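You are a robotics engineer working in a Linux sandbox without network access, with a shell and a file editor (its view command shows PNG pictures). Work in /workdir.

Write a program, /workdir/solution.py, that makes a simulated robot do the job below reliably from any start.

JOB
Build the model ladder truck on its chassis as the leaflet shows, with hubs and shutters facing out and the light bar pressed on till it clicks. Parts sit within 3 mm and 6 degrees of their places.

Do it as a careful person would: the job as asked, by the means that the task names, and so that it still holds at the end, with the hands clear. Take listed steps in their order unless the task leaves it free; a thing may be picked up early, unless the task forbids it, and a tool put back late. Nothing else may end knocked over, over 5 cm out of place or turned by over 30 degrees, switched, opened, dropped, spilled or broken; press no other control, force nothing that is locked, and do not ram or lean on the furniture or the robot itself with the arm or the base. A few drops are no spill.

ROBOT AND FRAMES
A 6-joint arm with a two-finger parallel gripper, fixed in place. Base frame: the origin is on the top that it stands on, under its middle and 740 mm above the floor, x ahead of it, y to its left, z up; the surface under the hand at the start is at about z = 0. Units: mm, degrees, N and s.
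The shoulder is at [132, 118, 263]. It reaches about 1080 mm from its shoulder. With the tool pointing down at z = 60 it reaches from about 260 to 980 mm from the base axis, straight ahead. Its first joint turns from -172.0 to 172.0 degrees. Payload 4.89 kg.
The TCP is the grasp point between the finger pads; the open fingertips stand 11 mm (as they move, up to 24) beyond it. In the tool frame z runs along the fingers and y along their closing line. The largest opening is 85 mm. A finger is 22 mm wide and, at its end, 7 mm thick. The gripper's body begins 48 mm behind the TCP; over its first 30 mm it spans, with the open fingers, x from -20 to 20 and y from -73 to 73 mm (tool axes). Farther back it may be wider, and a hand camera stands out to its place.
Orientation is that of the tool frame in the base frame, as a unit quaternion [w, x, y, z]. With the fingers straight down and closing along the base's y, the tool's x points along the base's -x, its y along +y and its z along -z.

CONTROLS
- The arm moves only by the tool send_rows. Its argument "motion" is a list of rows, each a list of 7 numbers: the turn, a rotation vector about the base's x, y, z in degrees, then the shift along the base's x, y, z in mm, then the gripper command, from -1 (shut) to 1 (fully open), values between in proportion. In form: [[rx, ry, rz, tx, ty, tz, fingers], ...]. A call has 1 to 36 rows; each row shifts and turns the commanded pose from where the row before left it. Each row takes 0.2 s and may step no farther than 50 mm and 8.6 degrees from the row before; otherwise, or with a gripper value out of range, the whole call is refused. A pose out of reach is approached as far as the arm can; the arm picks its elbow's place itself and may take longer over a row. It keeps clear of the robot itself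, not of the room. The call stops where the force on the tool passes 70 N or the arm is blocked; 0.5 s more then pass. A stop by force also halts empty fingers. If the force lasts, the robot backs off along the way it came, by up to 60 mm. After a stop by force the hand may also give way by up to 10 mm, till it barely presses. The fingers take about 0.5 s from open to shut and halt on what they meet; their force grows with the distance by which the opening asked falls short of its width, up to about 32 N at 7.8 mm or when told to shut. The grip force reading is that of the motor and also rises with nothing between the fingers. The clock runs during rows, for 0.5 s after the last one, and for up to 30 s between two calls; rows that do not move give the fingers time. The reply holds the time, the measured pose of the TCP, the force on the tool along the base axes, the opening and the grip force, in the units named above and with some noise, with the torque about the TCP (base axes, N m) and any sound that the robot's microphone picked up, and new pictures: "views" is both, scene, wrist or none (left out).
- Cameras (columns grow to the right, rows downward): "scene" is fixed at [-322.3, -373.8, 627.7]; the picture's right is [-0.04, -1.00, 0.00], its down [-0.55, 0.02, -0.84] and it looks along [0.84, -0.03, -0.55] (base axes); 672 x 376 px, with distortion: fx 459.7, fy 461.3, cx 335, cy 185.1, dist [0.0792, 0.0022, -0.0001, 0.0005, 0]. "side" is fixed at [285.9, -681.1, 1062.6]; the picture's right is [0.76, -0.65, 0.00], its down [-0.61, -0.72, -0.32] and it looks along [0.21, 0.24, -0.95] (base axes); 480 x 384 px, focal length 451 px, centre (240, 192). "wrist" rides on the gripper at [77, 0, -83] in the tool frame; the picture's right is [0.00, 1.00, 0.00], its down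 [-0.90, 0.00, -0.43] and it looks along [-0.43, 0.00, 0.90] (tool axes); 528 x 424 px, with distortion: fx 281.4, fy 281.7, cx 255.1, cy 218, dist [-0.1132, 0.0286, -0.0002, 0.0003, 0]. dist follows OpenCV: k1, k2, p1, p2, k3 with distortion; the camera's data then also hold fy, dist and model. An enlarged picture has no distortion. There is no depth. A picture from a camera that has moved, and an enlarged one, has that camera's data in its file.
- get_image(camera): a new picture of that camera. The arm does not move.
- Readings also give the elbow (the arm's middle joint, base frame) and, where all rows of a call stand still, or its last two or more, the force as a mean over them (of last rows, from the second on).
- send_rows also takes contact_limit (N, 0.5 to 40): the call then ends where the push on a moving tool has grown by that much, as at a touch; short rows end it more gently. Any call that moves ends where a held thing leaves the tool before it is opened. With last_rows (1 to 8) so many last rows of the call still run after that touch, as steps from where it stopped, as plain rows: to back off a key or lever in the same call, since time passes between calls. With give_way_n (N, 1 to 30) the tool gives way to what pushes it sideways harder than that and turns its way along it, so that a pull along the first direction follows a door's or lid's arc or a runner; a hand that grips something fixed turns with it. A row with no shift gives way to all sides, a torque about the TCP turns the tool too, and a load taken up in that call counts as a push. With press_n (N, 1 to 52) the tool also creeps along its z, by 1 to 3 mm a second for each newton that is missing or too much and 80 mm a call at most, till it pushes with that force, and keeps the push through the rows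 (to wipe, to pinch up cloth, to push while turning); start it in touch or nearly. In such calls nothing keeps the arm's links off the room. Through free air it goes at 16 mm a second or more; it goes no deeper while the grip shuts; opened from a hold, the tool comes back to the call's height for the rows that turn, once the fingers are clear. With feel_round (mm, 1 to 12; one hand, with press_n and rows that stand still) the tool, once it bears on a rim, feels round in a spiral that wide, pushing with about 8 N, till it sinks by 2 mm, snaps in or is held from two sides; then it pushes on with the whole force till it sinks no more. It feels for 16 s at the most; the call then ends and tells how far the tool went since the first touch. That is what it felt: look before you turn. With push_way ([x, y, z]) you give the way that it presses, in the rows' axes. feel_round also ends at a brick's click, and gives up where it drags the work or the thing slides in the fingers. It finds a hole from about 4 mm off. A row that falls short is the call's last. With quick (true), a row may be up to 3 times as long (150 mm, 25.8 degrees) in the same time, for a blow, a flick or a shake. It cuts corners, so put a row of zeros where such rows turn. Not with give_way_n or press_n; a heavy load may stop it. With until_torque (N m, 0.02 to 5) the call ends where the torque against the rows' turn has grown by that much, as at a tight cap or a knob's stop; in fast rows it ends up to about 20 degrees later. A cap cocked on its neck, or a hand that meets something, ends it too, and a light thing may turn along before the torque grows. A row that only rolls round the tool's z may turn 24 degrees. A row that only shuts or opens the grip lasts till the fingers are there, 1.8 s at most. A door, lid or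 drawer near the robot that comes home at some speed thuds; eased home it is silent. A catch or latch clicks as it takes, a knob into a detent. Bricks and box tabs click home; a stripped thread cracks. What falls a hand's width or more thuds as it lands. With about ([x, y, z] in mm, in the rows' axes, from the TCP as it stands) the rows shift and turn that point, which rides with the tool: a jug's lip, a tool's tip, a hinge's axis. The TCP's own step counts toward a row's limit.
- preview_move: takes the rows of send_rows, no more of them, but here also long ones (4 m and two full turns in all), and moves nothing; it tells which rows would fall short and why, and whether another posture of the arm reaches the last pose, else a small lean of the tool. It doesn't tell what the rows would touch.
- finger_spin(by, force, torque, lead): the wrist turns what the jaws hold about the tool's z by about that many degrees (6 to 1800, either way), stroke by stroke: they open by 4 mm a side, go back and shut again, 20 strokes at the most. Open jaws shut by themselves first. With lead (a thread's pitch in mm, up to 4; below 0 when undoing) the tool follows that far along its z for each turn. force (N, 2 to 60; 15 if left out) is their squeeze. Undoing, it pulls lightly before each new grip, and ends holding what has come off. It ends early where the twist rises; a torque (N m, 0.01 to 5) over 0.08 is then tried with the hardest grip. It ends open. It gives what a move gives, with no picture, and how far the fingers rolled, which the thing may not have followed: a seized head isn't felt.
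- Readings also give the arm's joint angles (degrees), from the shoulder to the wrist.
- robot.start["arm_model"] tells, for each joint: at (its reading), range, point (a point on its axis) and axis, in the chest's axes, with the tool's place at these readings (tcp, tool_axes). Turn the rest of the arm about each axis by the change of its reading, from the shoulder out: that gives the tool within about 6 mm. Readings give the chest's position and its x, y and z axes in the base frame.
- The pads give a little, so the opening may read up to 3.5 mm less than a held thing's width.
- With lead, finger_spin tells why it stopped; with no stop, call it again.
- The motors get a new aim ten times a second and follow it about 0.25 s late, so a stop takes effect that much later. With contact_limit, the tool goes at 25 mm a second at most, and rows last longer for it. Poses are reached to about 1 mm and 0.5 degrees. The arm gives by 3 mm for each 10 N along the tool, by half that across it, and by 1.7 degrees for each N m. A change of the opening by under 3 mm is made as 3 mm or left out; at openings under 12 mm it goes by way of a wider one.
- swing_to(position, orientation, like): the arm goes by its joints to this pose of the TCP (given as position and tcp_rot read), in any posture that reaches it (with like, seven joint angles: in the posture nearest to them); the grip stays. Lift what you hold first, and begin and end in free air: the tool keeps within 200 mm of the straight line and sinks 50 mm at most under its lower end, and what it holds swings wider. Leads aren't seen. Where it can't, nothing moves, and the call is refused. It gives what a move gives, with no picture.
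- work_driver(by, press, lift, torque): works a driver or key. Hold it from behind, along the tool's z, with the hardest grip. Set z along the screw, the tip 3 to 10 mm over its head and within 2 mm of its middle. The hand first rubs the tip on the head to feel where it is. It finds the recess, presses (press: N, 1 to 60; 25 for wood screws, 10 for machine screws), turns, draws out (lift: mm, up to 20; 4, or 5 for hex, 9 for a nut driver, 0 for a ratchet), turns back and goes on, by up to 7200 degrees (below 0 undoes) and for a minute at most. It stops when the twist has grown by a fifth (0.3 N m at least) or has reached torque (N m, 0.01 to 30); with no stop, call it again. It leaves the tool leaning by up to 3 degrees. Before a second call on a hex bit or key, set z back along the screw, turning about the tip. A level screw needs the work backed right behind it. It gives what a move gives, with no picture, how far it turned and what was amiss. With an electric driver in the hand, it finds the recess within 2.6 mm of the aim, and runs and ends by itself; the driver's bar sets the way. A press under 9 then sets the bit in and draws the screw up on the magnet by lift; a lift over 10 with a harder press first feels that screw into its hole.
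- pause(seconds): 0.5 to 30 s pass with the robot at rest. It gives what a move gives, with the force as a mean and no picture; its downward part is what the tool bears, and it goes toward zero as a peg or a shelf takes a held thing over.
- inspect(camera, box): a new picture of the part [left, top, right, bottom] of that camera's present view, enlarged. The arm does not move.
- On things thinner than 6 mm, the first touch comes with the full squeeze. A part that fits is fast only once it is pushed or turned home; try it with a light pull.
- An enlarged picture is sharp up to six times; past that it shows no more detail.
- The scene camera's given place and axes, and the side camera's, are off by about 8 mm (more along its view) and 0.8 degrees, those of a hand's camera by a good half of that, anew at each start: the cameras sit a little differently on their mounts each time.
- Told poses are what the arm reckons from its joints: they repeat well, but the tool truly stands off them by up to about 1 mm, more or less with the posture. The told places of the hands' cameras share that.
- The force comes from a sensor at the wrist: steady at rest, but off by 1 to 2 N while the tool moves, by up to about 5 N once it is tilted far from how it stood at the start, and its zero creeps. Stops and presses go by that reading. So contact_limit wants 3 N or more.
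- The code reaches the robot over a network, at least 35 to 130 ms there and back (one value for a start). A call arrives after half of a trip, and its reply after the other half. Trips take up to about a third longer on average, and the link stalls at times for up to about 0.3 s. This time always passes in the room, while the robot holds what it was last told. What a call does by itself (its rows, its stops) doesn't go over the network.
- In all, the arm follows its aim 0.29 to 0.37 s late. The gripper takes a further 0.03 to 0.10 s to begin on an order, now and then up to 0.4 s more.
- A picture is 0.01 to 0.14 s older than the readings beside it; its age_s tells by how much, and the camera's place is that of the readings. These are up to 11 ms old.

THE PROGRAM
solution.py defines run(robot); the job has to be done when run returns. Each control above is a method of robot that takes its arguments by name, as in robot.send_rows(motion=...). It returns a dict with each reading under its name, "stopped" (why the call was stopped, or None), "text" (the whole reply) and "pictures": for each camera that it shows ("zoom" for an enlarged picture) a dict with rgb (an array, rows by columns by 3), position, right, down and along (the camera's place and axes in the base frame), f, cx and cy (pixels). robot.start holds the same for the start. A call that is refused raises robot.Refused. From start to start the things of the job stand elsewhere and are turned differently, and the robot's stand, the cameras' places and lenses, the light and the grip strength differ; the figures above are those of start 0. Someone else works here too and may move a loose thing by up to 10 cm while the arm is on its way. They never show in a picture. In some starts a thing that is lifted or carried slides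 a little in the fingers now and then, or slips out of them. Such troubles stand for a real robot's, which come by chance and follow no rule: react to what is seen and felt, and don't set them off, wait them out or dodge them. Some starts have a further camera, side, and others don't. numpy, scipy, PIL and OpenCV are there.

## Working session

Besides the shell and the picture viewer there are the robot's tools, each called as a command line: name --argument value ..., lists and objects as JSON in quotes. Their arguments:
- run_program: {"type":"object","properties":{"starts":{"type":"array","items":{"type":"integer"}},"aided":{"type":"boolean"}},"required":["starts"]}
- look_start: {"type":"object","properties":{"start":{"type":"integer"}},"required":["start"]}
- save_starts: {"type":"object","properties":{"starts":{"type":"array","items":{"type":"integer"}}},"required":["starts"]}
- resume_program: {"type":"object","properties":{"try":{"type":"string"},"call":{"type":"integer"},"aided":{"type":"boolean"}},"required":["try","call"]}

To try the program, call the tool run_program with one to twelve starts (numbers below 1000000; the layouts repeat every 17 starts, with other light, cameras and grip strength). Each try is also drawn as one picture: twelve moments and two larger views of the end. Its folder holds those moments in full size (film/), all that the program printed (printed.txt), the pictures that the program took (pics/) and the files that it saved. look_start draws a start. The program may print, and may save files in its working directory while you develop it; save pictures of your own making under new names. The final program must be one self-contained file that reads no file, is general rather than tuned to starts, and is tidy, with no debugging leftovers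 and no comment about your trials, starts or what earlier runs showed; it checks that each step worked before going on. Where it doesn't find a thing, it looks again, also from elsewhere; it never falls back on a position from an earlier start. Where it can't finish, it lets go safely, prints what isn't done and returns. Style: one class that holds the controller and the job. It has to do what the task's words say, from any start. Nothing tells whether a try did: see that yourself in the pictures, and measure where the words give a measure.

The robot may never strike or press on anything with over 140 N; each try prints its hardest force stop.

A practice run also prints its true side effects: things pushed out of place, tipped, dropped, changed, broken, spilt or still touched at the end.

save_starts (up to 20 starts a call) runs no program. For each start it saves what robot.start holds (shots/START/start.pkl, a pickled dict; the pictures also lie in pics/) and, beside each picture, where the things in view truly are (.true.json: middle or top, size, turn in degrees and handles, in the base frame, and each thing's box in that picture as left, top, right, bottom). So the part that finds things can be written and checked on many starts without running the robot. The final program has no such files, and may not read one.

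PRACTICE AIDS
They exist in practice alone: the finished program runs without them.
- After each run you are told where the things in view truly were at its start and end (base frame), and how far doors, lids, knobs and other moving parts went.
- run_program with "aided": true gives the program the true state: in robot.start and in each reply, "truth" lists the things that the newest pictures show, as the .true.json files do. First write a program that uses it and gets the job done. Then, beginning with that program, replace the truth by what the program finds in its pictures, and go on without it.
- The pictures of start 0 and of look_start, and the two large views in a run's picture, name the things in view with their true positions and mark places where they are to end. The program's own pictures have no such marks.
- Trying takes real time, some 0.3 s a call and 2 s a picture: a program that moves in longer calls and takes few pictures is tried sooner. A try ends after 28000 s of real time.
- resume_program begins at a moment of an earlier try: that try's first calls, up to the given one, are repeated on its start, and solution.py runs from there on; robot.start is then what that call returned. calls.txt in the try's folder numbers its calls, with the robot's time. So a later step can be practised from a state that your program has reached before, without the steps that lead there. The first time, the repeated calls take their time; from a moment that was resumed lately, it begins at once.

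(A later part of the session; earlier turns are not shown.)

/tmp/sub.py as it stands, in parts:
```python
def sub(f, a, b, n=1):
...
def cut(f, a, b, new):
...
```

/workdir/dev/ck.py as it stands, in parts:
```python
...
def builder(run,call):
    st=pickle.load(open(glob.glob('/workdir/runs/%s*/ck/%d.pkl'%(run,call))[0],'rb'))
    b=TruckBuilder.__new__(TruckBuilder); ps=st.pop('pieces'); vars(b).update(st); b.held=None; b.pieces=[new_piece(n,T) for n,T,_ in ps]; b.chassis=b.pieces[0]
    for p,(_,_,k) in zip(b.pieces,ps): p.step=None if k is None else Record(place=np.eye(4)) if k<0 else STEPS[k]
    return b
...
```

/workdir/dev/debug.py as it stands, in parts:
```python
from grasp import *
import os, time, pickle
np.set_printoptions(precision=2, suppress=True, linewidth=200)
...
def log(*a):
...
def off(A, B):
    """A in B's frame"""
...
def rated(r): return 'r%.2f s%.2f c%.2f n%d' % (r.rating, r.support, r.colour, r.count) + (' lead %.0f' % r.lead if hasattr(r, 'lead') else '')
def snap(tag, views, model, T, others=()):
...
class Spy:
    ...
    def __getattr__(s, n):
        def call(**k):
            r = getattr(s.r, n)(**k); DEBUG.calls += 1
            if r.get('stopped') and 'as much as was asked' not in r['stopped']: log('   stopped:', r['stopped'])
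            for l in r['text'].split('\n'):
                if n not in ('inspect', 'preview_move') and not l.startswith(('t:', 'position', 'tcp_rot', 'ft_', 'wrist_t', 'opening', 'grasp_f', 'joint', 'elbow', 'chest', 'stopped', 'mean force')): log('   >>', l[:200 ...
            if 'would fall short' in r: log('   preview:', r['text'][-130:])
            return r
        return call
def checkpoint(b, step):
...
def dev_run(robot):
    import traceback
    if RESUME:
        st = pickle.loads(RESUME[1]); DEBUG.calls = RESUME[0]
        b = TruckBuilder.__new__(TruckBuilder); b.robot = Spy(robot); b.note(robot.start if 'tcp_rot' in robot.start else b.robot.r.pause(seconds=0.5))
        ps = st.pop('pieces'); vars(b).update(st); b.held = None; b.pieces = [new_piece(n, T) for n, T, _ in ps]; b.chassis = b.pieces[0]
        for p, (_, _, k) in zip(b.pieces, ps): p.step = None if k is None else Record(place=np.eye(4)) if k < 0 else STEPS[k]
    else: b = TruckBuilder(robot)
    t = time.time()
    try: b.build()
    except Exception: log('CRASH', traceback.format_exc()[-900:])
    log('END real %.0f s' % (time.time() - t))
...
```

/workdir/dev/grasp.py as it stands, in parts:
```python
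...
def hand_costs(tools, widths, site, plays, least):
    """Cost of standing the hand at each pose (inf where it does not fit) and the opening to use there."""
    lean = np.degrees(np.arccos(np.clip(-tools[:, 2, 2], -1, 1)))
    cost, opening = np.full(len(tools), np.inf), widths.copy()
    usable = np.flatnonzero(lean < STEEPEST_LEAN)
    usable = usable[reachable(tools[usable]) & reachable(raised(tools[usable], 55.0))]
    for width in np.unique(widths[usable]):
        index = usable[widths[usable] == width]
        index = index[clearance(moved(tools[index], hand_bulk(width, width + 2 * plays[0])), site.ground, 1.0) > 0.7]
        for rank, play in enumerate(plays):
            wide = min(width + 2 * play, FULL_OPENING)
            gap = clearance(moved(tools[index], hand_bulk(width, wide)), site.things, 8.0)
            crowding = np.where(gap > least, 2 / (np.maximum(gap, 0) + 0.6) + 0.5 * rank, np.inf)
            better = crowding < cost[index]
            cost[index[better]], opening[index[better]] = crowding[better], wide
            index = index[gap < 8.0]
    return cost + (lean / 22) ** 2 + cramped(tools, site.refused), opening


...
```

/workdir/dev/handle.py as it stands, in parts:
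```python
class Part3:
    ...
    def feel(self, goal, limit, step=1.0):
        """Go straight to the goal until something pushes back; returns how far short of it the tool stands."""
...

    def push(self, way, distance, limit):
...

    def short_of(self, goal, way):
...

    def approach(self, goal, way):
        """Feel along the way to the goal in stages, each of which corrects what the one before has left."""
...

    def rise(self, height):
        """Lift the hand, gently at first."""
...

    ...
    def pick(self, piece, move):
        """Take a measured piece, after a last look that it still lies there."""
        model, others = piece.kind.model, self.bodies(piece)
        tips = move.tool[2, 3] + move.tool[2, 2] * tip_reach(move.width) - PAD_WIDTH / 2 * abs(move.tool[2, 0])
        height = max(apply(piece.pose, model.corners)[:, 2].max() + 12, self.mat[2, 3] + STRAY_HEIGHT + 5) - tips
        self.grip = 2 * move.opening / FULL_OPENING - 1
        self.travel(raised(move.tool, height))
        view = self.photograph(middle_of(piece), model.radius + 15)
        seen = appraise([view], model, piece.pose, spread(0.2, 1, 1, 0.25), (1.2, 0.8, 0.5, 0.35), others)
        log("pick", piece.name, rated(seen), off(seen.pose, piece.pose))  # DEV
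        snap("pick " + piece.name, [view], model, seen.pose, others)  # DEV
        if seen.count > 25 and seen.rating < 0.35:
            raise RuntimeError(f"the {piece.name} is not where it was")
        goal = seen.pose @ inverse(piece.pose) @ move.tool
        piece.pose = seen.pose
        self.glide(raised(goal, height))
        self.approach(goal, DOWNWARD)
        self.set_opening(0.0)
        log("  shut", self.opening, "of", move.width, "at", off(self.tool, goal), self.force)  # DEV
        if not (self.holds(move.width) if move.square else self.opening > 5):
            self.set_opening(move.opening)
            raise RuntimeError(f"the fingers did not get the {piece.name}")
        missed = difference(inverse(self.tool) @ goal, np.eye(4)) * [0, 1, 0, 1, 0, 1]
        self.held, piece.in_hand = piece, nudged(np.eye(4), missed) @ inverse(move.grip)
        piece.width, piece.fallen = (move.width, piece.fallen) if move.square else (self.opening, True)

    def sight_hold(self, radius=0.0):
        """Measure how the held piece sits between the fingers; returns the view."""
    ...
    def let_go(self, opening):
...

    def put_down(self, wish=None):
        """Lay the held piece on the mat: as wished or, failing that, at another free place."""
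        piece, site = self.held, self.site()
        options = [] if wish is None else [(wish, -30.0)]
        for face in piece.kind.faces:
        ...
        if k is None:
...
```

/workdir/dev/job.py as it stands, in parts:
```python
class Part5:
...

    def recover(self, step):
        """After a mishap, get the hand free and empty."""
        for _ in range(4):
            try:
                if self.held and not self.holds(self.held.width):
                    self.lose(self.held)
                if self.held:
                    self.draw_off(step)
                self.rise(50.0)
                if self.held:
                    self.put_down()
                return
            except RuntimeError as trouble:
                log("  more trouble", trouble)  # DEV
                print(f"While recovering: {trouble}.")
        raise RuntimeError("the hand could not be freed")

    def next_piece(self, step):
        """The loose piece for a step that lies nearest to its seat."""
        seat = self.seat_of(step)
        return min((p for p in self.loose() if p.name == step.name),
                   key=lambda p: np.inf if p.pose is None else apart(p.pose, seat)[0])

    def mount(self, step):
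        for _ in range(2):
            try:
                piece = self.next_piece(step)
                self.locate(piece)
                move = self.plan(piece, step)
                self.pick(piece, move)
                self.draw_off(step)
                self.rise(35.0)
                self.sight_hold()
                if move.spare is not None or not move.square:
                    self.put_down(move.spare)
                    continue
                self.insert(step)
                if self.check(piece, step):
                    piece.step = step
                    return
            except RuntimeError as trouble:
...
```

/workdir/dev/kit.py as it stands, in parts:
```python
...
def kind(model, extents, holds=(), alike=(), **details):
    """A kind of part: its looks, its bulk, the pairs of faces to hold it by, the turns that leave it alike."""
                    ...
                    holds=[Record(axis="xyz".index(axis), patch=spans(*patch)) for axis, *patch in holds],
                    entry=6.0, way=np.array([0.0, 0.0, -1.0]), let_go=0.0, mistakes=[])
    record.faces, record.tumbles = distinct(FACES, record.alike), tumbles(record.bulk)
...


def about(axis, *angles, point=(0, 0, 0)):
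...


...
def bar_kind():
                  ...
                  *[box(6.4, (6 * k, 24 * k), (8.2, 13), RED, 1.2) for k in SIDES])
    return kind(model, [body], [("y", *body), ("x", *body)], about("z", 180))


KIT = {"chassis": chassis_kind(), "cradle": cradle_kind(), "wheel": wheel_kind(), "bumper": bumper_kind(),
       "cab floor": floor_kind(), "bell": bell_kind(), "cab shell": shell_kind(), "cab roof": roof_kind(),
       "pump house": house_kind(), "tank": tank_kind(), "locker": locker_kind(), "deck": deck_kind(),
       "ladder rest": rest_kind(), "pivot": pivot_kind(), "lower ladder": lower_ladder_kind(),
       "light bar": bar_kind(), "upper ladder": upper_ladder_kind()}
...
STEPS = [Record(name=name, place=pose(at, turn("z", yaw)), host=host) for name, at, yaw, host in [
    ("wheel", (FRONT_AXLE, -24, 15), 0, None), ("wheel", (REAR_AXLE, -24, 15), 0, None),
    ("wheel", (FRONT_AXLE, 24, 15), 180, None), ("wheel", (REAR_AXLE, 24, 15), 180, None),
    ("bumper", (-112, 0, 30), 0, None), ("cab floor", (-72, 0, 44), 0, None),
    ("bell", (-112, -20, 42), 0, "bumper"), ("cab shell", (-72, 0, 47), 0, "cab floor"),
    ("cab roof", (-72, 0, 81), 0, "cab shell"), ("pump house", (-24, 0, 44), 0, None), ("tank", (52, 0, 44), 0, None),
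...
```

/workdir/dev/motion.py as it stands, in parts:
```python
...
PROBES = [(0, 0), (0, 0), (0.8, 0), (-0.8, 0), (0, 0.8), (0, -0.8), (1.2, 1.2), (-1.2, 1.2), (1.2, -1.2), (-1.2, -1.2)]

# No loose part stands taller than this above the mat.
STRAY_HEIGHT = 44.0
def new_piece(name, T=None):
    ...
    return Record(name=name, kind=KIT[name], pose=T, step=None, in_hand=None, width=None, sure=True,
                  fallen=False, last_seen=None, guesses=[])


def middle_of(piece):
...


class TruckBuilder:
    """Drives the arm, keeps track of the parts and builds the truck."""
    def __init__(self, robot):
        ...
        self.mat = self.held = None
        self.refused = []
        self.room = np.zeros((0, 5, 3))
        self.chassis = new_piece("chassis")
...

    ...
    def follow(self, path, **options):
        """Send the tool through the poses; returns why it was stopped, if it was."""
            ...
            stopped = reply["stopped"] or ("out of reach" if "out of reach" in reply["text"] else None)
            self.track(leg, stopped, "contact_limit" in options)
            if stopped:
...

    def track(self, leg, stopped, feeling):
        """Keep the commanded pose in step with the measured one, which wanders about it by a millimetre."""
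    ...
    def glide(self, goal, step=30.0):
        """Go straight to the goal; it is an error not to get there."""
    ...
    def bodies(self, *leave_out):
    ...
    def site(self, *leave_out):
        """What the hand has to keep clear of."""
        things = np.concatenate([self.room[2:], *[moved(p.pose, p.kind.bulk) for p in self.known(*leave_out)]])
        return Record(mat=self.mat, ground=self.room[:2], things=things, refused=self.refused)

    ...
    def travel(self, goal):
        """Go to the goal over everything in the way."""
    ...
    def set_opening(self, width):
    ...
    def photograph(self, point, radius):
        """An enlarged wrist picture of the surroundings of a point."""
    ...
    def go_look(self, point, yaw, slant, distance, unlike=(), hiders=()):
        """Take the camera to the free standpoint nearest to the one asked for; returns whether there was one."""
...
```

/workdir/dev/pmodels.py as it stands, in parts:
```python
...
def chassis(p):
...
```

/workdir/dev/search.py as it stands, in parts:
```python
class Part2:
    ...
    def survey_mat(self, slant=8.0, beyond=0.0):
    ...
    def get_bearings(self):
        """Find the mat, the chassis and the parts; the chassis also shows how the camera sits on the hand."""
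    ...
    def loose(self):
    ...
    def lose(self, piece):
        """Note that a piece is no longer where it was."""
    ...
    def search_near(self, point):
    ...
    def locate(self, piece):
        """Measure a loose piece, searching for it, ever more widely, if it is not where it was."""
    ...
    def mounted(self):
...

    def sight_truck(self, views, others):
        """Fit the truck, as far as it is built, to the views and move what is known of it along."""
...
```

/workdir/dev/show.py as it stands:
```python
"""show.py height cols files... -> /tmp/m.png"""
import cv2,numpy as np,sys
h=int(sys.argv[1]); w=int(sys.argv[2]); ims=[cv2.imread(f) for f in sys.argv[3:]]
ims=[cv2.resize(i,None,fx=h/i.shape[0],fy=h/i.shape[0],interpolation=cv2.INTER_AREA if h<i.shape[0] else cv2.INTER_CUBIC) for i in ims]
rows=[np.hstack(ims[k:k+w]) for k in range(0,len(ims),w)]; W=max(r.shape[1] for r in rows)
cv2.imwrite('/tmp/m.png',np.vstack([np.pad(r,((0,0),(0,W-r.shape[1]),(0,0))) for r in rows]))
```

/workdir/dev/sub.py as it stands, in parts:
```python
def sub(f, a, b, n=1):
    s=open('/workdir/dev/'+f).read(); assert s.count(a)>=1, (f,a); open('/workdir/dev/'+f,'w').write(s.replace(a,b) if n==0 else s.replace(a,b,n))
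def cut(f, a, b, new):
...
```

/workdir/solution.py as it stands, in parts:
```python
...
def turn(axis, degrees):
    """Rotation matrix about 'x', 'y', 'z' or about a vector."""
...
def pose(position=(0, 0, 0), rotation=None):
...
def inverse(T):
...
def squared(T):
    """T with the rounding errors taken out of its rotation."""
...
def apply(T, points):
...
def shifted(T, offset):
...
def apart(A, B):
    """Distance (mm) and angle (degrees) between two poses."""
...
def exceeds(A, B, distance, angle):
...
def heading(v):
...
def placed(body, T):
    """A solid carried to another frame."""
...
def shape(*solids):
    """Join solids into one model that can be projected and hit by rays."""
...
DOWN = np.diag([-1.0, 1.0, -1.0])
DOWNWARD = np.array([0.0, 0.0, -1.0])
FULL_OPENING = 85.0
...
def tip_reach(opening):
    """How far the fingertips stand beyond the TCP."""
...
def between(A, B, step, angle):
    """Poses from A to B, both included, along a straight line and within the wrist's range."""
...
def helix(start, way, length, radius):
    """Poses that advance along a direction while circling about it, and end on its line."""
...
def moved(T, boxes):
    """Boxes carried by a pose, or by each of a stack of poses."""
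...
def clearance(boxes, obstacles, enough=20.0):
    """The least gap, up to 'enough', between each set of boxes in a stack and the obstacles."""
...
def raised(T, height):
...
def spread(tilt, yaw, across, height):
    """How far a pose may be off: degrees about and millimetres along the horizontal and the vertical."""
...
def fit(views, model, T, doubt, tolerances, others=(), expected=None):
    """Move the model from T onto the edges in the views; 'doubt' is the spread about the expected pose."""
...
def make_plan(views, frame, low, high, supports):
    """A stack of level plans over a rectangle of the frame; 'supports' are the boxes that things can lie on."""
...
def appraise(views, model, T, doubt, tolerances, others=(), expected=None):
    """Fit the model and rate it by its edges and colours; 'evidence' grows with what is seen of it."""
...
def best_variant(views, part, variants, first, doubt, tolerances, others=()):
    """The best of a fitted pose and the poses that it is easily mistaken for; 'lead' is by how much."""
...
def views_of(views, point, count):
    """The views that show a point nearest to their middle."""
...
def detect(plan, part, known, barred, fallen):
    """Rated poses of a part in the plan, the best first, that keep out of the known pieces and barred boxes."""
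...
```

```bash
cd /workdir
cat > dev/mount.py <<'EOF'
class Part4:
    # ------------------------------------------------------------ mounting

    def seat_of(self, step):
        """Where a step's part belongs, going by the part that bears it."""
        host = next((p for p in self.mounted() if p.name == step.host), self.chassis)
        return host.pose @ inverse(host.step.place) @ step.place

    def way_of(self, step):
        """The direction in which a step's part goes on."""
        return self.seat_of(step)[:3, :3] @ KIT[step.name].way

    def tool_for(self, step):
        """The tool pose that seats the held piece, in that of its alike turns which suits the hand best."""
        piece = self.held
        holds = [piece.in_hand @ A for A in piece.kind.alike]
        tools = np.array([self.seat_of(step) @ inverse(T) for T in holds])
        widths = np.full(len(tools), piece.width)
        cost, _ = hand_costs(raised(tools, piece.kind.let_go + 1.5), widths, self.site(), [3.5], -0.3)
        if not np.isfinite(cost.min()):
            raise RuntimeError(f"the {piece.name} cannot be seated as it is held")
        piece.in_hand = holds[cost.argmin()]
        return tools[cost.argmin()]

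    def aim(self, step, views):
        """Look at the held piece and the truck from here; returns the tool pose that seats the piece."""
        views.append(self.sight_hold(60.0))
        if not self.held.sure:
            raise RuntimeError(f"the {step.name} sits oddly in the fingers")
        self.sight_truck(views)
        for host in (p for p in self.mounted() if p.name == step.host):
            doubt = spread(0.05, 0.4, 0.4, 0.1)
            host.pose = fit(views, host.kind.model, host.pose, doubt, (0.6, 0.4, 0.3), self.bodies(host)).pose
        return self.seat_of(step) @ inverse(self.held.in_hand)

    def stand_off(self, goal):
        """A small sideways shift that keeps the held piece off its neighbours on the way down to the goal."""
        axes = self.chassis.pose[:3, :2]
        shifts = [axes @ s for s in itertools.product((0, 1.2, -1.2, 2.2, -2.2), repeat=2)]
        bulk, things = moved(self.held.in_hand, self.held.kind.bulk), self.site().things
        gaps = [clearance(moved(np.array([raised(shifted(goal, s), h) for h in (0, 10, 20)]), bulk), things, 2.6).min()
                for s in shifts]
        return shifts[np.argmax(gaps - 0.3 * np.linalg.norm(shifts, axis=1))]

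    def draw_off(self, step):
        """Take the held piece back to where it is clear of its seat, if it is on it."""
        part, way = self.held.kind, self.way_of(step)
        offset = apply(self.tool @ self.held.in_hand, part.model.middle) - apply(self.seat_of(step), part.model.middle)
        if np.linalg.norm(offset) < part.entry + 5:
            self.glide(shifted(self.target, -way * (part.entry + 6 + offset @ way)), 2.0)

    def press(self, way, goal):
        """Press ever harder along the way until there is a click, then ease off; returns whether it clicked."""
        for force in (12, 24, 34, 44, 52):
            self.heard = ""
            self.follow([self.target] * 6, press_n=force, push_way=way.tolist())
            log("  press", force, self.short_of(goal, way), self.force, self.opening, self.heard)  # DEV
            if "click" in self.heard or self.short_of(goal, way) < 0.0:
                break
        clicked = "click" in self.heard
        for _ in range(6):
            if -self.force @ way > 3:
                self.follow(between(self.target, shifted(self.target, 0.27 * (self.force @ way) * way), 2.0, 1.0)[1:])
                log("  ease", self.short_of(goal, way), self.force)  # DEV
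        return clicked

    def lower_on(self, step, views):
        """Lower the held piece on to its pegs; returns whether it went on."""
        piece, way = self.held, self.way_of(step)
        for probe in PROBES:
            goal = shifted(self.aim(step, views), self.seat_of(step)[:3, :2] @ probe)
            gate = shifted(goal, -way * (piece.kind.entry + 1.5))
            self.approach(gate, way)
            log("  at gate", off(self.tool, gate), self.force)  # DEV
            self.feel(shifted(goal, 3 * way), 4.0)
            log("  touch, short", self.short_of(goal, way), self.force, off(self.tool, goal))  # DEV
            if piece.kind.snaps:
                piece.clicked = self.press(way, goal)
            else:
                self.push(way, self.short_of(goal, way) + 6, 8.0)
            log("  pushed, short", self.short_of(goal, way), self.force, off(self.tool, goal))  # DEV
            if piece.clicked or self.short_of(goal, way) < max(2.0, piece.kind.let_go + 0.6):
                return True
            self.draw_off(step)
            views = []
        return False

    def slide_on(self, step, views):
        """Work the held wheel on to its axle, going by pictures, as the truck slides away under a slight push."""
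        part, way = self.held.kind, self.way_of(step)
        across = np.cross(way, DOWNWARD)
        for aside, up in PROBES:
            goal = shifted(self.aim(step, views), aside * across)
            self.push(DOWNWARD, self.short_of(goal, DOWNWARD) + 5, 3.0)
            log("  base at", self.short_of(goal, DOWNWARD), self.force)  # DEV
            goal = raised(goal, np.clip(self.short_of(goal, DOWNWARD) + 0.6, -2, 2) + 0.5 * up)
            self.glide(shifted(goal, -way * (part.entry + 6)), 2.0)
            gate = shifted(goal, -way * (part.entry + 1.2))
            self.approach(gate, way)
            log("  at gate", off(self.tool, gate), self.force)  # DEV
            self.follow(helix(gate, way, 6.0, 0.7), contact_limit=7.0)
            for _ in range(3):
                short = self.short_of(self.aim(step, []), way)
                log("  short", short, self.force, off(self.tool, goal))  # DEV
                if short < 0.8:
                    return True
                if short > part.entry - 1.8:
                    break
                self.follow(helix(self.target, way, short + 0.5, 0.4), contact_limit=7.0)
            self.draw_off(step)
            self.glide(raised(self.target, 3.0))
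            views = []
        return False

    def insert(self, step):
        """Carry the held piece to its seat, put it on and let go."""
        piece, views, way = self.held, [], self.way_of(step)
        sideways = way @ DOWNWARD < 0.5
        back = -way * (piece.kind.entry + 6) - DOWNWARD * 3 * sideways
        seated = self.tool_for(step)
        self.travel(raised(shifted(seated, back), 40.0))
        goal = shifted(self.aim(step, views), back)
        goal = shifted(goal, self.stand_off(goal))
        self.glide(raised(goal, 40.0))
        self.shunned.append(seated)
        self.approach(goal, DOWNWARD)
        if not (self.slide_on if sideways else self.lower_on)(step, views):
            raise RuntimeError(f"the {piece.name} does not go on")
        self.let_go(piece.width + 7)

    def push_home(self, piece, step):
        """Push down with the fingertips on a piece that stands proud of its seat."""
        part, way = piece.kind, self.way_of(step)
        opening = 0.0 if part.snaps else max(0.0, np.ptp(part.holds[0].patch[1]) - 9)
        tip = pose((0, 0, part.model.high[2] + tip_reach(opening)))
        tools = np.array([self.seat_of(step) @ tip @ pose(rotation=turn("z", yaw) @ turn("y", lean) @ DOWN)
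                          for yaw in (0, 180) for lean in (0, 10, -10)])
        cost, _ = hand_costs(raised(tools, 2.0), np.full(len(tools), opening), self.site(piece), [0.0], -2.0)
        goal = tools[cost.argmin()]
        self.set_opening(opening)
        self.travel(raised(goal, 25.0))
        self.approach(raised(goal, 14.0), way)
        self.push(way, 38.0, 12.0)
        if part.snaps:
            piece.clicked = self.press(way, goal) or self.short_of(goal, way) < 1.0
        log("  pushed home", self.short_of(goal, way), self.force)  # DEV
        self.rise(40.0)

    def misfit(self, piece, step):
        """How far (mm, degrees) a piece is from its seat, in the nearest of its alike turns."""
        middle = pose(piece.kind.model.middle)
        return min((apart(piece.pose @ T @ middle, self.seat_of(step) @ middle) for T in piece.kind.alike), key=sum)

    def check(self, piece, step):
        """Measure a piece that has been put on; returns whether it sits in its place, the right way round."""
        part, seat = piece.kind, self.seat_of(step)
        point, radius = apply(seat, part.model.middle), max(60.0, part.model.radius + 15)
        inward = heading(self.chassis.pose[:3, 1] * (1 if step.place[1, 3] <= 0 else -1))
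        views = [self.photograph(point, radius)] if apart(self.tool, seat)[0] < 120 else []
        for yaw in (0, 45, -45):
            if self.go_look(point, inward + yaw, 50, max(185.0, 2.6 * part.model.radius), views, self.bodies(piece)):
                views.append(self.photograph(point, radius))
            if len(views) > 1:
                break
        self.sight_truck(views, [(part.model, seat)])
        seat, others = self.seat_of(step), self.bodies(piece)
        doubt, tolerances = spread(2, 2, 2, 2), (2.5, 1.5, 0.8, 0.5, 0.3)
        placed_right = appraise(views, part.model, seat, doubt, tolerances, others)
        seen = best_variant(views, part, part.mistakes, placed_right, doubt, tolerances, others)
        seen = seen if seen.evidence > placed_right.evidence + 25 else placed_right
        log("check", piece.name, rated(seen), off(seen.pose, seat))  # DEV
        snap("check " + piece.name, views, part.model, seen.pose, others)  # DEV
        piece.pose = seen.pose
        distance, angle = self.misfit(piece, step)
        if seen.rating < 0.4 or distance > 2.2 or angle > 4.0:
            return False
        piece.pose = fit(views, part.model, seen.pose, spread(0.03, 1, 0.5, 0.1), (0.5, 0.3), others, seat).pose
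        return piece.clicked or not part.snaps
EOF
python - <<'EOF'
import sys; sys.path.insert(0,'/workdir/dev')
from sub import *
sub('kit.py','let_go=0.0, mistakes=[])','let_go=0.0, snaps=False, mistakes=[])')
sub('kit.py','''    return kind(model, [body], [("y", *body), ("x", *body)], about("z", 180))


KIT''','''    return kind(model, [body], [("y", *body), ("x", *body)], about("z", 180), snaps=True)


KIT''')
sub('motion.py','fallen=False, last_seen','fallen=False, clicked=False, last_seen')
sub('motion.py','        self.refused = []\n','        self.refused, self.shunned, self.heard = [], [], ""\n')
sub('motion.py','things=things, refused=self.refused)','things=things, refused=self.refused, shunned=self.shunned)')
sub('motion.py','''            self.track(leg,''','''            self.heard += reply["text"]
            self.track(leg,''')
sub('mount.py','self.opening, self.heard)','self.opening, "click" in self.heard)')
sub('grasp.py','''    return cost + (lean / 22) ** 2''','''    for tried in site.shunned:
        same = (np.abs(tools[:, :3, 1] @ tried[:3, 1]) > 0.95) & (tools[:, :3, 2] @ tried[:3, 2] > 0.99)
        cost += 1.5 * (same & (np.linalg.norm(tools[:, :3, 3] - tried[:3, 3], axis=1) < 8))
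    return cost + (lean / 22) ** 2''')
sub('handle.py','''        self.approach(goal, DOWNWARD)
        self.set_opening(0.0)
''','''        self.shunned.append(goal)
        self.approach(goal, DOWNWARD)
        self.set_opening(0.0)
''')
sub('handle.py','''        missed = difference''','''        self.shunned.pop()
        missed = difference''')
sub('handle.py','''    def put_down(''','''    def release(self):
        """Set down what is held wherever the hand is."""
        self.push(DOWNWARD, self.tool[2, 3] - self.mat[2, 3], 3.5)
        piece = self.held
        self.let_go(min(FULL_OPENING, piece.width + 10))
        piece.fallen = True

    def put_down(''')
cut('search.py','    def sight_truck(',None,'''    def truck(self):
        """The truck as far as it is built, as one kind of thing in the chassis' frame."""
        places = [(p.kind, inverse(self.chassis.pose) @ p.pose) for p in self.mounted()]
        return Record(model=shape(*[placed(s, T) for part, T in places for s in part.model.solids]), mistakes=[],
                      bulk=np.concatenate([moved(T, part.bulk) for part, T in places]), alike=[np.eye(4)])

    def move_truck(self, T):
        motion = T @ inverse(self.chassis.pose)
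        for piece in self.mounted():
            piece.pose = squared(motion @ piece.pose)

    def sight_truck(self, views, others=()):
        """Fit the truck to the views and move what is known of it along."""
        model, T = self.truck().model, self.chassis.pose
        seen = fit(views, model, T, spread(0.08, 0.5, 1.0, 0.4), (1.5, 1.0, 0.6, 0.4, 0.3), others)
        if seen.support < 0.6:
            wider = fit(views, model, T, spread(0.08, 3, 6, 0.4), (6, 4, 3, 2, 1.4, 1, 0.6, 0.4, 0.3), others)
            seen = max(seen, wider, key=lambda r: r.support)
        log("  truck s%.2f n%d" % (seen.support, seen.count), off(seen.pose, T))  # DEV
        if seen.support < 0.6: snap("truck", views, model, seen.pose, others)  # DEV
        if seen.count > 60:
            self.chassis.sure = seen.support > 0.45
            if not self.chassis.sure:
                raise RuntimeError("the truck is not where it was")
            self.move_truck(seen.pose)

    def find_truck(self):
        """Search the mat for the truck, which has been moved."""
        views, truck = self.survey_mat(), self.truck()
        plan = make_plan(views, self.mat, (-300, -200), (300, 220), self.room[:1])
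        found = detect(plan, truck, [], self.room[:0], False)
        found.append(appraise(views_of(views, middle_of(self.chassis), 4), truck.model, self.chassis.pose,
                              spread(1, 4, 4, 1), (2.5, 1.5, 0.8)))
        best = max(found, key=lambda r: r.rating)
        log("find truck", rated(best), off(best.pose, self.chassis.pose))  # DEV
        if best.rating < 0.4:
            raise RuntimeError("the truck is not to be found")
        level = pose((*best.pose[:2, 3], self.chassis.pose[2, 3]), turn("z", heading(best.pose[:3, 0])))
        self.move_truck(level)
        self.sight_truck(views_of(views, middle_of(self.chassis), 6))
''')
cut('job.py','    def recover(',None,'''    def recover(self, step):
        """After a mishap, get the hand free and empty."""
        for _ in range(4):
            try:
                if self.held and not self.holds(self.held.width):
                    self.lose(self.held)
                if self.held:
                    self.draw_off(step)
                self.rise(50.0)
                if not self.chassis.sure:
                    self.find_truck()
                if self.held:
                    self.put_down()
                return
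            except TROUBLES as trouble:
                log("  more trouble", trouble)  # DEV
                print(f"While recovering: {trouble}.")
        raise RuntimeError("the hand could not be freed")

    def next_piece(self, step):
        """The loose piece to use for a step: one that has gone astray, else the nearest to the seat."""
        seat = self.seat_of(step)
        return min((p for p in self.loose() if p.name == step.name),
                   key=lambda p: -1.0 if p.pose is None else apart(p.pose, seat)[0])

    def advance(self, piece, step, may_push):
        """Bring a piece one stage nearer to its seat; returns whether it should now be in it."""
        self.locate(piece)
        distance, angle = self.misfit(piece, step)
        if may_push and piece.kind.way[2] and distance < piece.kind.entry + 1 and angle < 8:
            self.push_home(piece, step)
            return True
        move = self.plan(piece, step)
        self.pick(piece, move)
        self.draw_off(step)
        self.rise(35.0)
        self.sight_hold()
        if move.spare is not None or not move.square:
            self.put_down(move.spare)
            return False
        self.insert(step)
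        return True

    def mount(self, step):
        """Do one step of the leaflet, trying again after mishaps."""
        self.shunned, troubles = [], 0
        for attempt in range(14):
            piece = self.next_piece(step)
            try:
                if troubles > 1 and piece.pose is not None:
                    self.search_near(middle_of(piece))
                if self.advance(piece, step, attempt % 3 < 2) and self.check(piece, step):
                    piece.step = step
                    return
                troubles = 0
            except TROUBLES as trouble:
                log("TROUBLE", trouble, *([] if isinstance(trouble, RuntimeError) else [traceback.format_exc()[-700:]]))  # DEV
                print(f"At the {step.name}: {trouble}.")
                troubles += 1
                self.recover(step)
        raise RuntimeError(f"the {step.name} could not be mounted")

    def inspect_truck(self):
        """Look the truck over from both sides; returns the pieces that are not in their places."""
        views, T = [], self.chassis.pose
        for side, x in [(1, -75), (1, 55), (-1, 55), (-1, -75)]:
            point = apply(T, (x, 0, 60))
            if self.go_look(point, heading(side * T[:3, 1]), 48, 240.0):
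                views.append(self.photograph(point, 85.0))
        self.sight_truck(views)
        doubtful = []
        for piece in self.mounted()[1:]:
            seat = self.seat_of(piece.step)
            seen = appraise(views, piece.kind.model, seat, spread(1, 1.5, 2, 1.5), (2, 1.2, 0.6, 0.4), self.bodies(piece))
            log("final", piece.name, rated(seen), off(seen.pose, seat))  # DEV
            if seen.count > 60 and (seen.rating < 0.35 or exceeds(seen.pose, seat, 2.4, 4.5)):
                doubtful.append(piece)
        snap("final", views, KIT["bell"].model, np.eye(4))  # DEV
        amiss = []
        for piece in doubtful:
            step, piece.step = piece.step, None
            if self.check(piece, step):
                piece.step = step
            else:
                amiss.append((piece, step))
        return amiss

    def is_free(self, piece, step):
        """Whether a piece can be taken off its seat without lifting others."""
        others = np.concatenate([moved(p.pose, p.kind.bulk) for p in self.mounted()[1:]])
        return clearance(moved(shifted(self.seat_of(step), -8 * self.way_of(step)), piece.kind.bulk), others) > -1.5

    def undone(self):
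        return [step for step in STEPS if not any(p.step is step for p in self.pieces)]

    def build(self):
        if self.mat is None:  # DEV
            self.get_bearings()
        for _ in range(3):
            for step in self.undone():
                checkpoint(self, step)  # DEV
                self.mount(step)
            checkpoint(self, Record(name="end"))  # DEV
            for piece, step in self.inspect_truck():
                if not self.is_free(piece, step):
                    raise RuntimeError(f"the {piece.name} is out of place under other parts")
            if not self.undone():
                return

    def stand_clear(self):
        """End with the hand empty and well above the work."""
        if self.held and self.holds(self.held.width):
            self.release()
        self.held = None
        self.set_opening(max(self.opening, 30.0))
        self.follow(between(self.target, raised(self.target, max(10.0, 260 - self.tool[2, 3])), 20.0, 6.0)[1:])

    def work(self):
        for action in (self.build, self.stand_clear):
            try:
                action()
            except TROUBLES as trouble:
                log("FAILED", traceback.format_exc()[-500:])  # DEV
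                print(f"Stopped: {trouble}.")
        missing = ", ".join(step.name for step in self.undone())
        print(f"Not mounted: {missing}." if missing else "The truck is built.")


def run(robot):
    return dev_run(robot)  # DEV
    TruckBuilder(robot).work()
''')
sub('motion.py','# No loose part','TROUBLES = (RuntimeError, ValueError)\n\n# No loose part')
sub('debug.py','import os, time, pickle','import os, time, pickle, traceback')
sub('debug.py','try: b.build()','try: b.work()')
sub('debug.py',"b.held = None;","b.held = None; b.shunned = []; b.heard = '';")
sub('debug.py',"'stopped', 'mean force')","'stopped', 'mean force', 'stops so far')")
sub('debug.py',"            if 'would fall short' in r: log('   preview:', r['text'][-130:])\n","")
sub('ck.py',"b.held=None;","b.held=None; b.shunned=[];")
EOF
python dev/build.py && python -c "import solution" && python -m pyflakes solution.py 2>&1 | head
```

```text
python3.13: No module named pyflakes
```

run_program --starts '[2,3]' --aided true

```text
start 2: the program ran to its end; ended at 1738 s after 1356 calls; force stops 0; side effects: none; picture: runs/022_start2/film.png
truly, at the start (base frame, mm): model truck chassis middle [590.0, -428.0, 34.0], turned -45.0 degrees; model wheel middle [450.0, -435.0, 23.0], turned -45.0 degrees; model wheel middle [494.0, -479.0, 23.0], turned -45.0 degrees; model wheel middle [538.0, -522.0, 23.0], turned -45.0 degrees; model wheel middle [582.0, -566.0, 23.0], turned -45.0 degrees; silver bumper middle [276.0, -219.0, 18.0], turned -19.0 degrees; cab floor middle [430.0, -257.0, 24.0], turned 89.0 degrees; red cab shell middle [347.0, -329.0, 28.0], turned -166.0 degrees; white cab roof middle [209.0, -337.0, 18.0], turned -132.0 degrees; silver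 pump house middle [278.0, -391.0, 30.0], turned 59.0 degrees; blue water tank middle [836.0, -659.0, 26.0], turned -139.0 degrees; red side locker middle [750.0, -614.0, 23.0], turned -45.0 degrees; red side locker middle [716.0, -648.0, 23.0], turned -45.0 degrees; silver top deck middle [667.0, -698.0, 17.0], turned -45.0 degrees; yellow ladder pivot middle [507.0, -674.0, 24.0], turned 172.0 degrees; black ladder rest middle [323.0, -445.0, 22.0], turned 1.0 degrees
truly, at the end (base frame, mm): model truck chassis middle [590.0, -429.0, 34.0], turned -45.0 degrees; model wheel middle [522.0, -395.0, 37.0], turned -45.0 degrees; model wheel middle [556.0, -361.0, 37.0], turned 135.0 degrees; model wheel middle [610.0, -482.0, 37.0], turned 135.0 degrees; model wheel middle [643.0, -449.0, 37.0], turned -45.0 degrees; silver bumper middle [511.0, -350.0, 48.0], turned -45.0 degrees; cab floor middle [539.0, -378.0, 68.0], turned -45.0 degrees; red cab shell middle [540.0, -378.0, 75.0], turned -45.0 degrees; white cab roof middle [540.0, -379.0, 99.0], turned -45.0 degrees; silver pump house middle [574.0, -412.0, 74.0], turned 135.0 degrees; blue water tank middle [627.0, -465.0, 70.0], turned -45.0 degrees; red side locker middle [643.0, -449.0, 67.0], turned 135.0 degrees; red side locker middle [611.0, -481.0, 67.0], turned -45.0 degrees; silver top deck middle [627.0, -465.0, 89.0], turned -45.0 degrees; yellow ladder pivot middle [650.0, -488.0, 105.0], turned 135.0 degrees; black ladder rest middle [574.0, -412.0, 102.0], turned -46.0 degrees
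At the tank: the fingers did not get the tank.
At the tank: the fingers did not get the tank.
At the tank: the fingers did not get the tank.
At the tank: the fingers did not get the tank.
At the tank: the fingers did not get the tank.
At the tank: the fingers did not get the tank.
At the tank: the fingers did not get the tank.
At the tank: the fingers did not get the tank.
Stopped: the cab floor is out of place under other parts.
Not mounted: cab floor.

start 3: the program ran to its end; ended at 1649 s after 1318 calls; force stops 0; side effects: none; picture: runs/022_start3/film.png
truly, at the start (base frame, mm): model truck chassis middle [590.0, -428.0, 34.0], turned -45.0 degrees; model wheel middle [450.0, -435.0, 23.0], turned -45.0 degrees; model wheel middle [494.0, -479.0, 23.0], turned -45.0 degrees; model wheel middle [538.0, -522.0, 23.0], turned -45.0 degrees; model wheel middle [582.0, -566.0, 23.0], turned -45.0 degrees; silver bumper middle [419.0, -266.0, 18.0], turned -137.0 degrees; cab floor middle [470.0, -176.0, 22.0], turned -74.0 degrees; red cab shell middle [192.0, -352.0, 28.0], turned 49.0 degrees; white cab roof middle [251.0, -288.0, 18.0], turned 64.0 degrees; silver pump house middle [378.0, -139.0, 30.0], turned 135.0 degrees; blue water tank middle [791.0, -574.0, 26.0], turned -45.0 degrees; red side locker middle [827.0, -655.0, 23.0], turned -131.0 degrees; red side locker middle [716.0, -648.0, 23.0], turned -45.0 degrees; silver top deck middle [708.0, -783.0, 17.0], turned 176.0 degrees; yellow ladder pivot middle [649.0, -692.0, 24.0], turned 165.0 degrees; black ladder rest middle [494.0, -663.0, 22.0], turned -136.0 degrees
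truly, at the end (base frame, mm): model truck chassis middle [579.0, -457.0, 34.0], turned -43.0 degrees; model wheel middle [633.0, -475.0, 37.0], turned 137.0 degrees; model wheel middle [510.0, -426.0, 37.0], turned -43.0 degrees; model wheel middle [543.0, -391.0, 37.0], turned -43.0 degrees; model wheel middle [600.0, -511.0, 37.0], turned 137.0 degrees; silver bumper middle [497.0, -381.0, 48.0], turned -43.0 degrees; cab floor middle [527.0, -408.0, 68.0], turned -42.0 degrees; red cab shell middle [527.0, -408.0, 75.0], turned -42.0 degrees; white cab roof middle [527.0, -407.0, 99.0], turned -42.0 degrees; silver pump house middle [562.0, -441.0, 74.0], turned 137.0 degrees; blue water tank middle [617.0, -493.0, 70.0], turned -43.0 degrees; red side locker middle [602.0, -508.0, 67.0], turned -43.0 degrees; red side locker middle [633.0, -476.0, 67.0], turned 137.0 degrees; silver top deck middle [617.0, -493.0, 89.0], turned -43.0 degrees; yellow ladder pivot middle [641.0, -515.0, 105.0], turned 137.0 degrees; black ladder rest middle [562.0, -441.0, 102.0], turned -43.0 degrees
At the wheel: the truck is not where it was.
At the locker: the fingers did not get the locker.
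At the locker: the fingers did not get the locker.
At the locker: the fingers did not get the locker.
At the locker: the fingers did not get the locker.
At the locker: the fingers did not get the locker.
At the upper ladder: the upper ladder does not go on.
Stopped: the cab floor is out of place under other parts.
Not mounted: cab floor.
```

```bash
cd /workdir
f=runs/022_start2/log.txt; awk '/===== tank/,/===== locker/' $f | grep -E "plan|shut|pick|TROUBLE|put|check" | cut -c1-140 | head -14; awk '/===== light bar/,/END/' $f | grep -v -E "truck|hold|at gate" | cut -c1-170
```

```text
464 plan w32+14 tip [-49.41  27.84  20.62] dir [-0.21  0.61 -0.77] lean 40 cost 10.82  SNATCH
468 pick tank r0.76 s0.78 c0.97 n200 [ 0.57 -0.7  -0.18  0.1  -0.01  0.05]
473   shut 0.0 of 32.0 at [-0.24 -0.5  -0.61  0.11  0.16  0.5 ] [ 2.4 -0.1  1.6]
474 TROUBLE the fingers did not get the tank
514 plan w30+14 tip [48.95 27.97 17.4 ] dir [ 0.14  0.48 -0.87] lean 30 cost 8.37  SNATCH
518 pick tank r0.74 s0.76 c0.97 n219 [-0.26  0.15 -0.2   0.09 -0.02  0.07]
523   shut 0.0 of 30.0 at [ 0.34 -0.03  0.21  0.06 -0.02  0.16] [ 1.2 -0.1  0.1]
524 TROUBLE the fingers did not get the tank
558 plan w34+14 tip [49.23 28.93 11.19] dir [ 0.17  0.47 -0.87] lean 30 cost 9.33  SNATCH
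562 pick tank r0.76 s0.78 c0.98 n208 [ 0.21  0.07 -0.09  0.12  0.02  0.  ]
567   shut 0.0 of 34.0 at [-0.73 -0.65 -0.96  0.06 -0.02 -0.54] [ 0.8 -2.9  2.3]
568 TROUBLE the fingers did not get the tank
653 plan w26+14 tip [49.74 26.58 21.68] dir [ 0.12  0.48 -0.87] lean 30 cost 8.27  SNATCH
657 pick tank r0.72 s0.75 c0.96 n202 [-0.36  0.31  0.05  0.07  0.03  0.05]
1228 ===== light bar
1234 examine light bar r0.74 s0.77 c0.96 n418 lead inf [-0.72  0.72 -0.78 -0.25  1.74  0.09]
1234 plan w48+14 tip [0. 0. 5.] dir [ 0.  0. -1.] lean 0 cost 1.94  
1238 pick light bar r0.79 s0.81 c0.98 n288 [ 0.08 -0.19  0.05  0.01 -0.05 -0.11]
1243   shut 47.9 of 48.0 at [-0.09  0.11 -0.52 -0.15  0.49  0.23] [ 0.2 -0.1 -0.1]
1256   touch, short 1.12 [-0.6 -0.1  1.1] [-0.1   0.39 -1.12 -0.43 -0.03 -0.38]
1257   press 12 0.82 [-3.2  2.1 12.1] 47.9 False
1258    >> heard: snap
1258   press 24 -0.28 [-6.   5.3 22.5] 47.9 False
1259   ease -0.18 [-2.5  2.6 10.4]
1260   ease 0.02 [-1.1  0.9  3.7]
1261   ease 0.12 [-0.4 -0.1  1. ]
1261   pushed, short 0.12 [-0.4 -0.1  1. ] [ 0.1  -0.25 -0.12 -0.33 -0.08 -0.38]
1267 check light bar r0.74 s0.77 c0.96 n304 lead inf [-0.77  0.05  0.27 -0.13 -0.74  0.24]
1273 examine light bar r0.75 s0.79 c0.96 n458 lead inf [-0.   -0.27  0.21 -0.21 -0.45  0.1 ]
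1281   press 12 -0.34 [-2.6  2.7 13. ] 0.0 False
1282   ease -0.14 [-0.5  0.5  3.8]
1283   ease -0.14 [-0.6  0.6  3.8]
1284   ease -0.04 [-0.1  0.1  1. ]
1284   pushed home -0.04 [-0.1  0.1  1. ]
1289 check light bar r0.74 s0.78 c0.96 n307 lead inf [-0.81 -0.09  0.33 -0.19 -0.95  0.26]
1289 ===== upper ladder
1295 examine upper ladder r0.58 s0.72 c0.81 n864 lead 61 [ 0.2  -0.47  0.38 -3.47  0.4   0.06]
1295 plan w20+14 tip [-0.    0.    9.39] dir [ 0.  0. -1.] lean 0 cost 2.31  
1299 pick upper ladder r0.65 s0.75 c0.87 n502 [ 0.39 -0.69  0.02  0.05  0.01 -0.01]
1304   shut 20.4 of 20.1 at [-0.08 -0.13  0.31  0.05  0.36  0.24] [-0.2 -0.1  0.6]
1317   touch, short 0.11 [ 0.2 -0.7  0.9] [-0.3  -0.25 -0.12  0.02 -0.05  0.36]
1318   pushed, short 0.11 [ 0.4 -0.2  1.3] [-0.59 -0.25 -0.12  0.02 -0.05  0.36]
1324 check upper ladder r0.59 s0.73 c0.81 n749 lead 22 [ 0.85 -0.21 -0.5  -0.23 -0.13 -0.35]
1324 ===== end
1336 final wheel r0.44 s0.66 c0.66 n94 [-0.34 -0.11 -0.19  0.34 -0.03 -0.06]
1336 final wheel r0.39 s0.61 c0.63 n95 [-0.07  0.09 -0.12  0.3   0.02 -0.12]
1336 final wheel r0.51 s0.61 c0.83 n85 [ 0.12 -0.27 -0.22  0.17  0.05 -0.35]
1336 final wheel r0.35 s0.49 c0.72 n140 [-0.34  0.56 -0.86  0.2  -0.01 -0.22]
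1336 final bumper r0.64 s0.74 c0.86 n109 [ 0.19  0.27 -0.12  0.03  0.11  0.05]
1336 final cab floor r0.20 s0.58 c0.35 n125 [ 0.23 -0.07  0.08  0.01 -0.41 -0.16]
1336 final bell r0.64 s0.74 c0.86 n105 [ 0.15 -0.07 -0.2   0.16 -0.24 -0.1 ]
1336 final cab shell r0.63 s0.74 c0.85 n850 [ 0.83 -0.    0.45  0.05 -0.18  0.39]
1336 final cab roof r0.54 s0.67 c0.81 n216 [ 0.44  0.27 -0.28  0.94 -0.21  0.21]
1336 final pump house r0.56 s0.81 c0.70 n540 [ 0.19  0.75 -0.36  0.1  -0.04 -0.09]
1336 final tank r0.00 s0.14 c0.00 n1 [ 0.01 -0.69  0.45  0.03  0.2   0.39]
1336 final locker r0.50 s0.70 c0.72 n475 [ 1.41 -1.13  1.13  0.7   1.33  0.75]
1336 final locker r0.51 s0.74 c0.69 n361 [ 0.37  1.86 -1.86 -0.31 -1.32 -1.19]
1336 final deck r0.62 s0.79 c0.79 n339 [ 0.59  0.76  0.13  0.59 -0.17 -0.2 ]
1336 final ladder rest r0.68 s0.68 c0.99 n179 [-0.01  0.33 -0.31  0.26 -0.18 -0.35]
1336 final pivot r0.67 s0.72 c0.93 n222 [-0.81 -0.24  0.24  0.33  0.09  0.11]
1336 final lower ladder r0.70 s0.78 c0.89 n678 [ 0.28  0.68  0.3   0.21 -0.16  0.3 ]
1336 final light bar r0.71 s0.76 c0.93 n233 [-0.82 -0.02  0.56  0.14 -0.13  0.53]
1336 final upper ladder r0.65 s0.77 c0.85 n856 [ 0.3  -0.32 -0.28  0.05 -0.11 -0.26]
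1342 check wheel r0.40 s0.51 c0.78 n222 lead 7 [-0.19  0.31 -0.62  0.37  0.15  0.05]
1348 check cab floor r0.26 s0.65 c0.40 n155 lead 8 [ 0.15  0.07 -0.05  0.06 -0.54  0.05]
1354 check locker r0.49 s0.68 c0.72 n707 lead 314 [ 0.19  0.19  0.19  0.18 -0.08 -0.04]
1354 FAILED Traceback (most recent call last):
  File "solution.py", line 2147, in work
    action()
    ~~~~~~^^
  File "solution.py", line 2132, in build
    raise RuntimeError(f"the {piece.name} is out of place under other parts")
RuntimeError: the cab floor is out of place under other parts

1356 END real 1947 s
```

```bash
cd /workdir; f=runs/022_start3/log.txt; awk '/===== locker/,/===== deck/' $f | grep -E "plan|shut|TROUBLE|put|check" | cut -c1-140 | head -12; awk '/===== light bar/,/===== end/' $f | grep -E "press|>>|touch|check|plan|TROUBLE" | cut -c1-150 | head -24; tail -1 $f
```

```text
599 plan w13+14 tip [-6.   0.  24.5] dir [ 0.  0. -1.] lean 0 cost 4.73  
608   shut 13.1 of 13.4 at [ 0.44  0.19 -0.95 -0.24 -0.05 -0.25] [-0.6  0.8  0.3]
628 check locker r0.64 s0.72 c0.88 n562 lead 204 [-0.2   0.19  0.06  0.68  0.04 -0.14]
634 plan w20+14 tip [-54.39  17.11  21.63] dir [-0.18  0.46 -0.87] lean 30 cost 8.47  SNATCH
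643   shut 0.0 of 20.0 at [-0.29  0.31  0.5  -0.14 -0.09  0.16] [1.3 0.3 0.4]
644 TROUBLE the fingers did not get the locker
684 plan w24+14 tip [-54.28  17.8   17.29] dir [-0.2   0.46 -0.87] lean 30 cost 7.77  SNATCH
693   shut 0.0 of 24.0 at [-0.   -0.36  0.12 -0.02 -0.14  0.28] [1.6 0.5 0.4]
694 TROUBLE the fingers did not get the locker
728 plan w22+14 tip [-54.8   18.34  17.19] dir [-0.2   0.46 -0.87] lean 30 cost 7.57  SNATCH
737   shut 0.0 of 22.0 at [ 0.39 -0.2  -0.26 -0.    0.22 -0.37] [1.4 0.3 0. ]
738 TROUBLE the fingers did not get the locker
1111 plan w48+14 tip [0. 0. 5.] dir [ 0.  0. -1.] lean 0 cost 1.97  
1134   touch, short 6.29 [-0.9  0.6  0.6] [ 0.59 -0.39 -6.29  0.15  0.26 -0.28]
1135   press 12 5.99 [-2.7  2.8 11.8] 48.0 False
1136   press 24 5.89 [-3.9  3.9 22.8] 48.0 False
1137    >> heard: snap
1137   press 34 -3.61 [-2.   3.2 15.3] 48.0 False
1146 check light bar r0.75 s0.77 c0.97 n302 lead inf [-1.89 -0.04  0.2  -0.32  0.75  0.16]
1160   press 12 0.04 [-1.7  1.2 11.3] 0.0 False
1161   press 24 -0.16 [-3.5  3.5 23.1] 0.0 False
1169 check light bar r0.77 s0.80 c0.97 n303 lead inf [-1.83 -0.07  0.29 -0.21 -0.37  0.18]
1175 plan w20+14 tip [-0.    0.    9.39] dir [ 0.  0. -1.] lean 0 cost 2.31  
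1197   touch, short 7.94 [-0.8  0.7  0.9] [ 0.04  0.79 -7.94 -0.16 -0.17 -0.06]
1203   touch, short 7.71 [-0.6  1.1  0.6] [-0.54 -0.51 -7.72  0.06 -0.03 -0.08]
1209   touch, short 7.48 [-1.1  1.   0.8] [-0.44  0.48 -7.47  0.07  0.05  0.31]
1215   touch, short 7.47 [-1.   0.6  0.7] [-0.25  0.55 -7.46  0.19  0.04 -0.18]
1221   touch, short 7.48 [-0.8  0.6  1. ] [ 0.04 -0.4  -7.49 -0.23 -0.02  0.22]
1226   touch, short 7.66 [-0.8  0.6  1.4] [ 0.65  0.26 -7.66  0.28 -0.02 -0.29]
1232   touch, short 7.62 [-1.1  0.6  0.9] [ 0.15 -0.1  -7.63 -0.05 -0.18  0.16]
1238   touch, short 7.91 [-0.7  1.   0.6] [-0.06  0.45 -7.9   0.04  0.19 -0.25]
1244   touch, short 8.04 [-1.1  0.9  1.6] [-0.05 -0.15 -8.05 -0.17 -0.22  0.04]
1249   touch, short 7.93 [-0.7  0.6  1.1] [-0.18 -0.07 -7.93  0.02 -0.05 -0.02]
1251 TROUBLE the upper ladder does not go on
1269 plan w20+14 tip [9.   0.   9.39] dir [ 0.  0. -1.] lean 0 cost 2.82  
1291   touch, short -0.03 [-1.1  1.   1.2] [-0.4   0.39  0.03 -0.06  0.16  0.09]
1318 END real 2016 s
```

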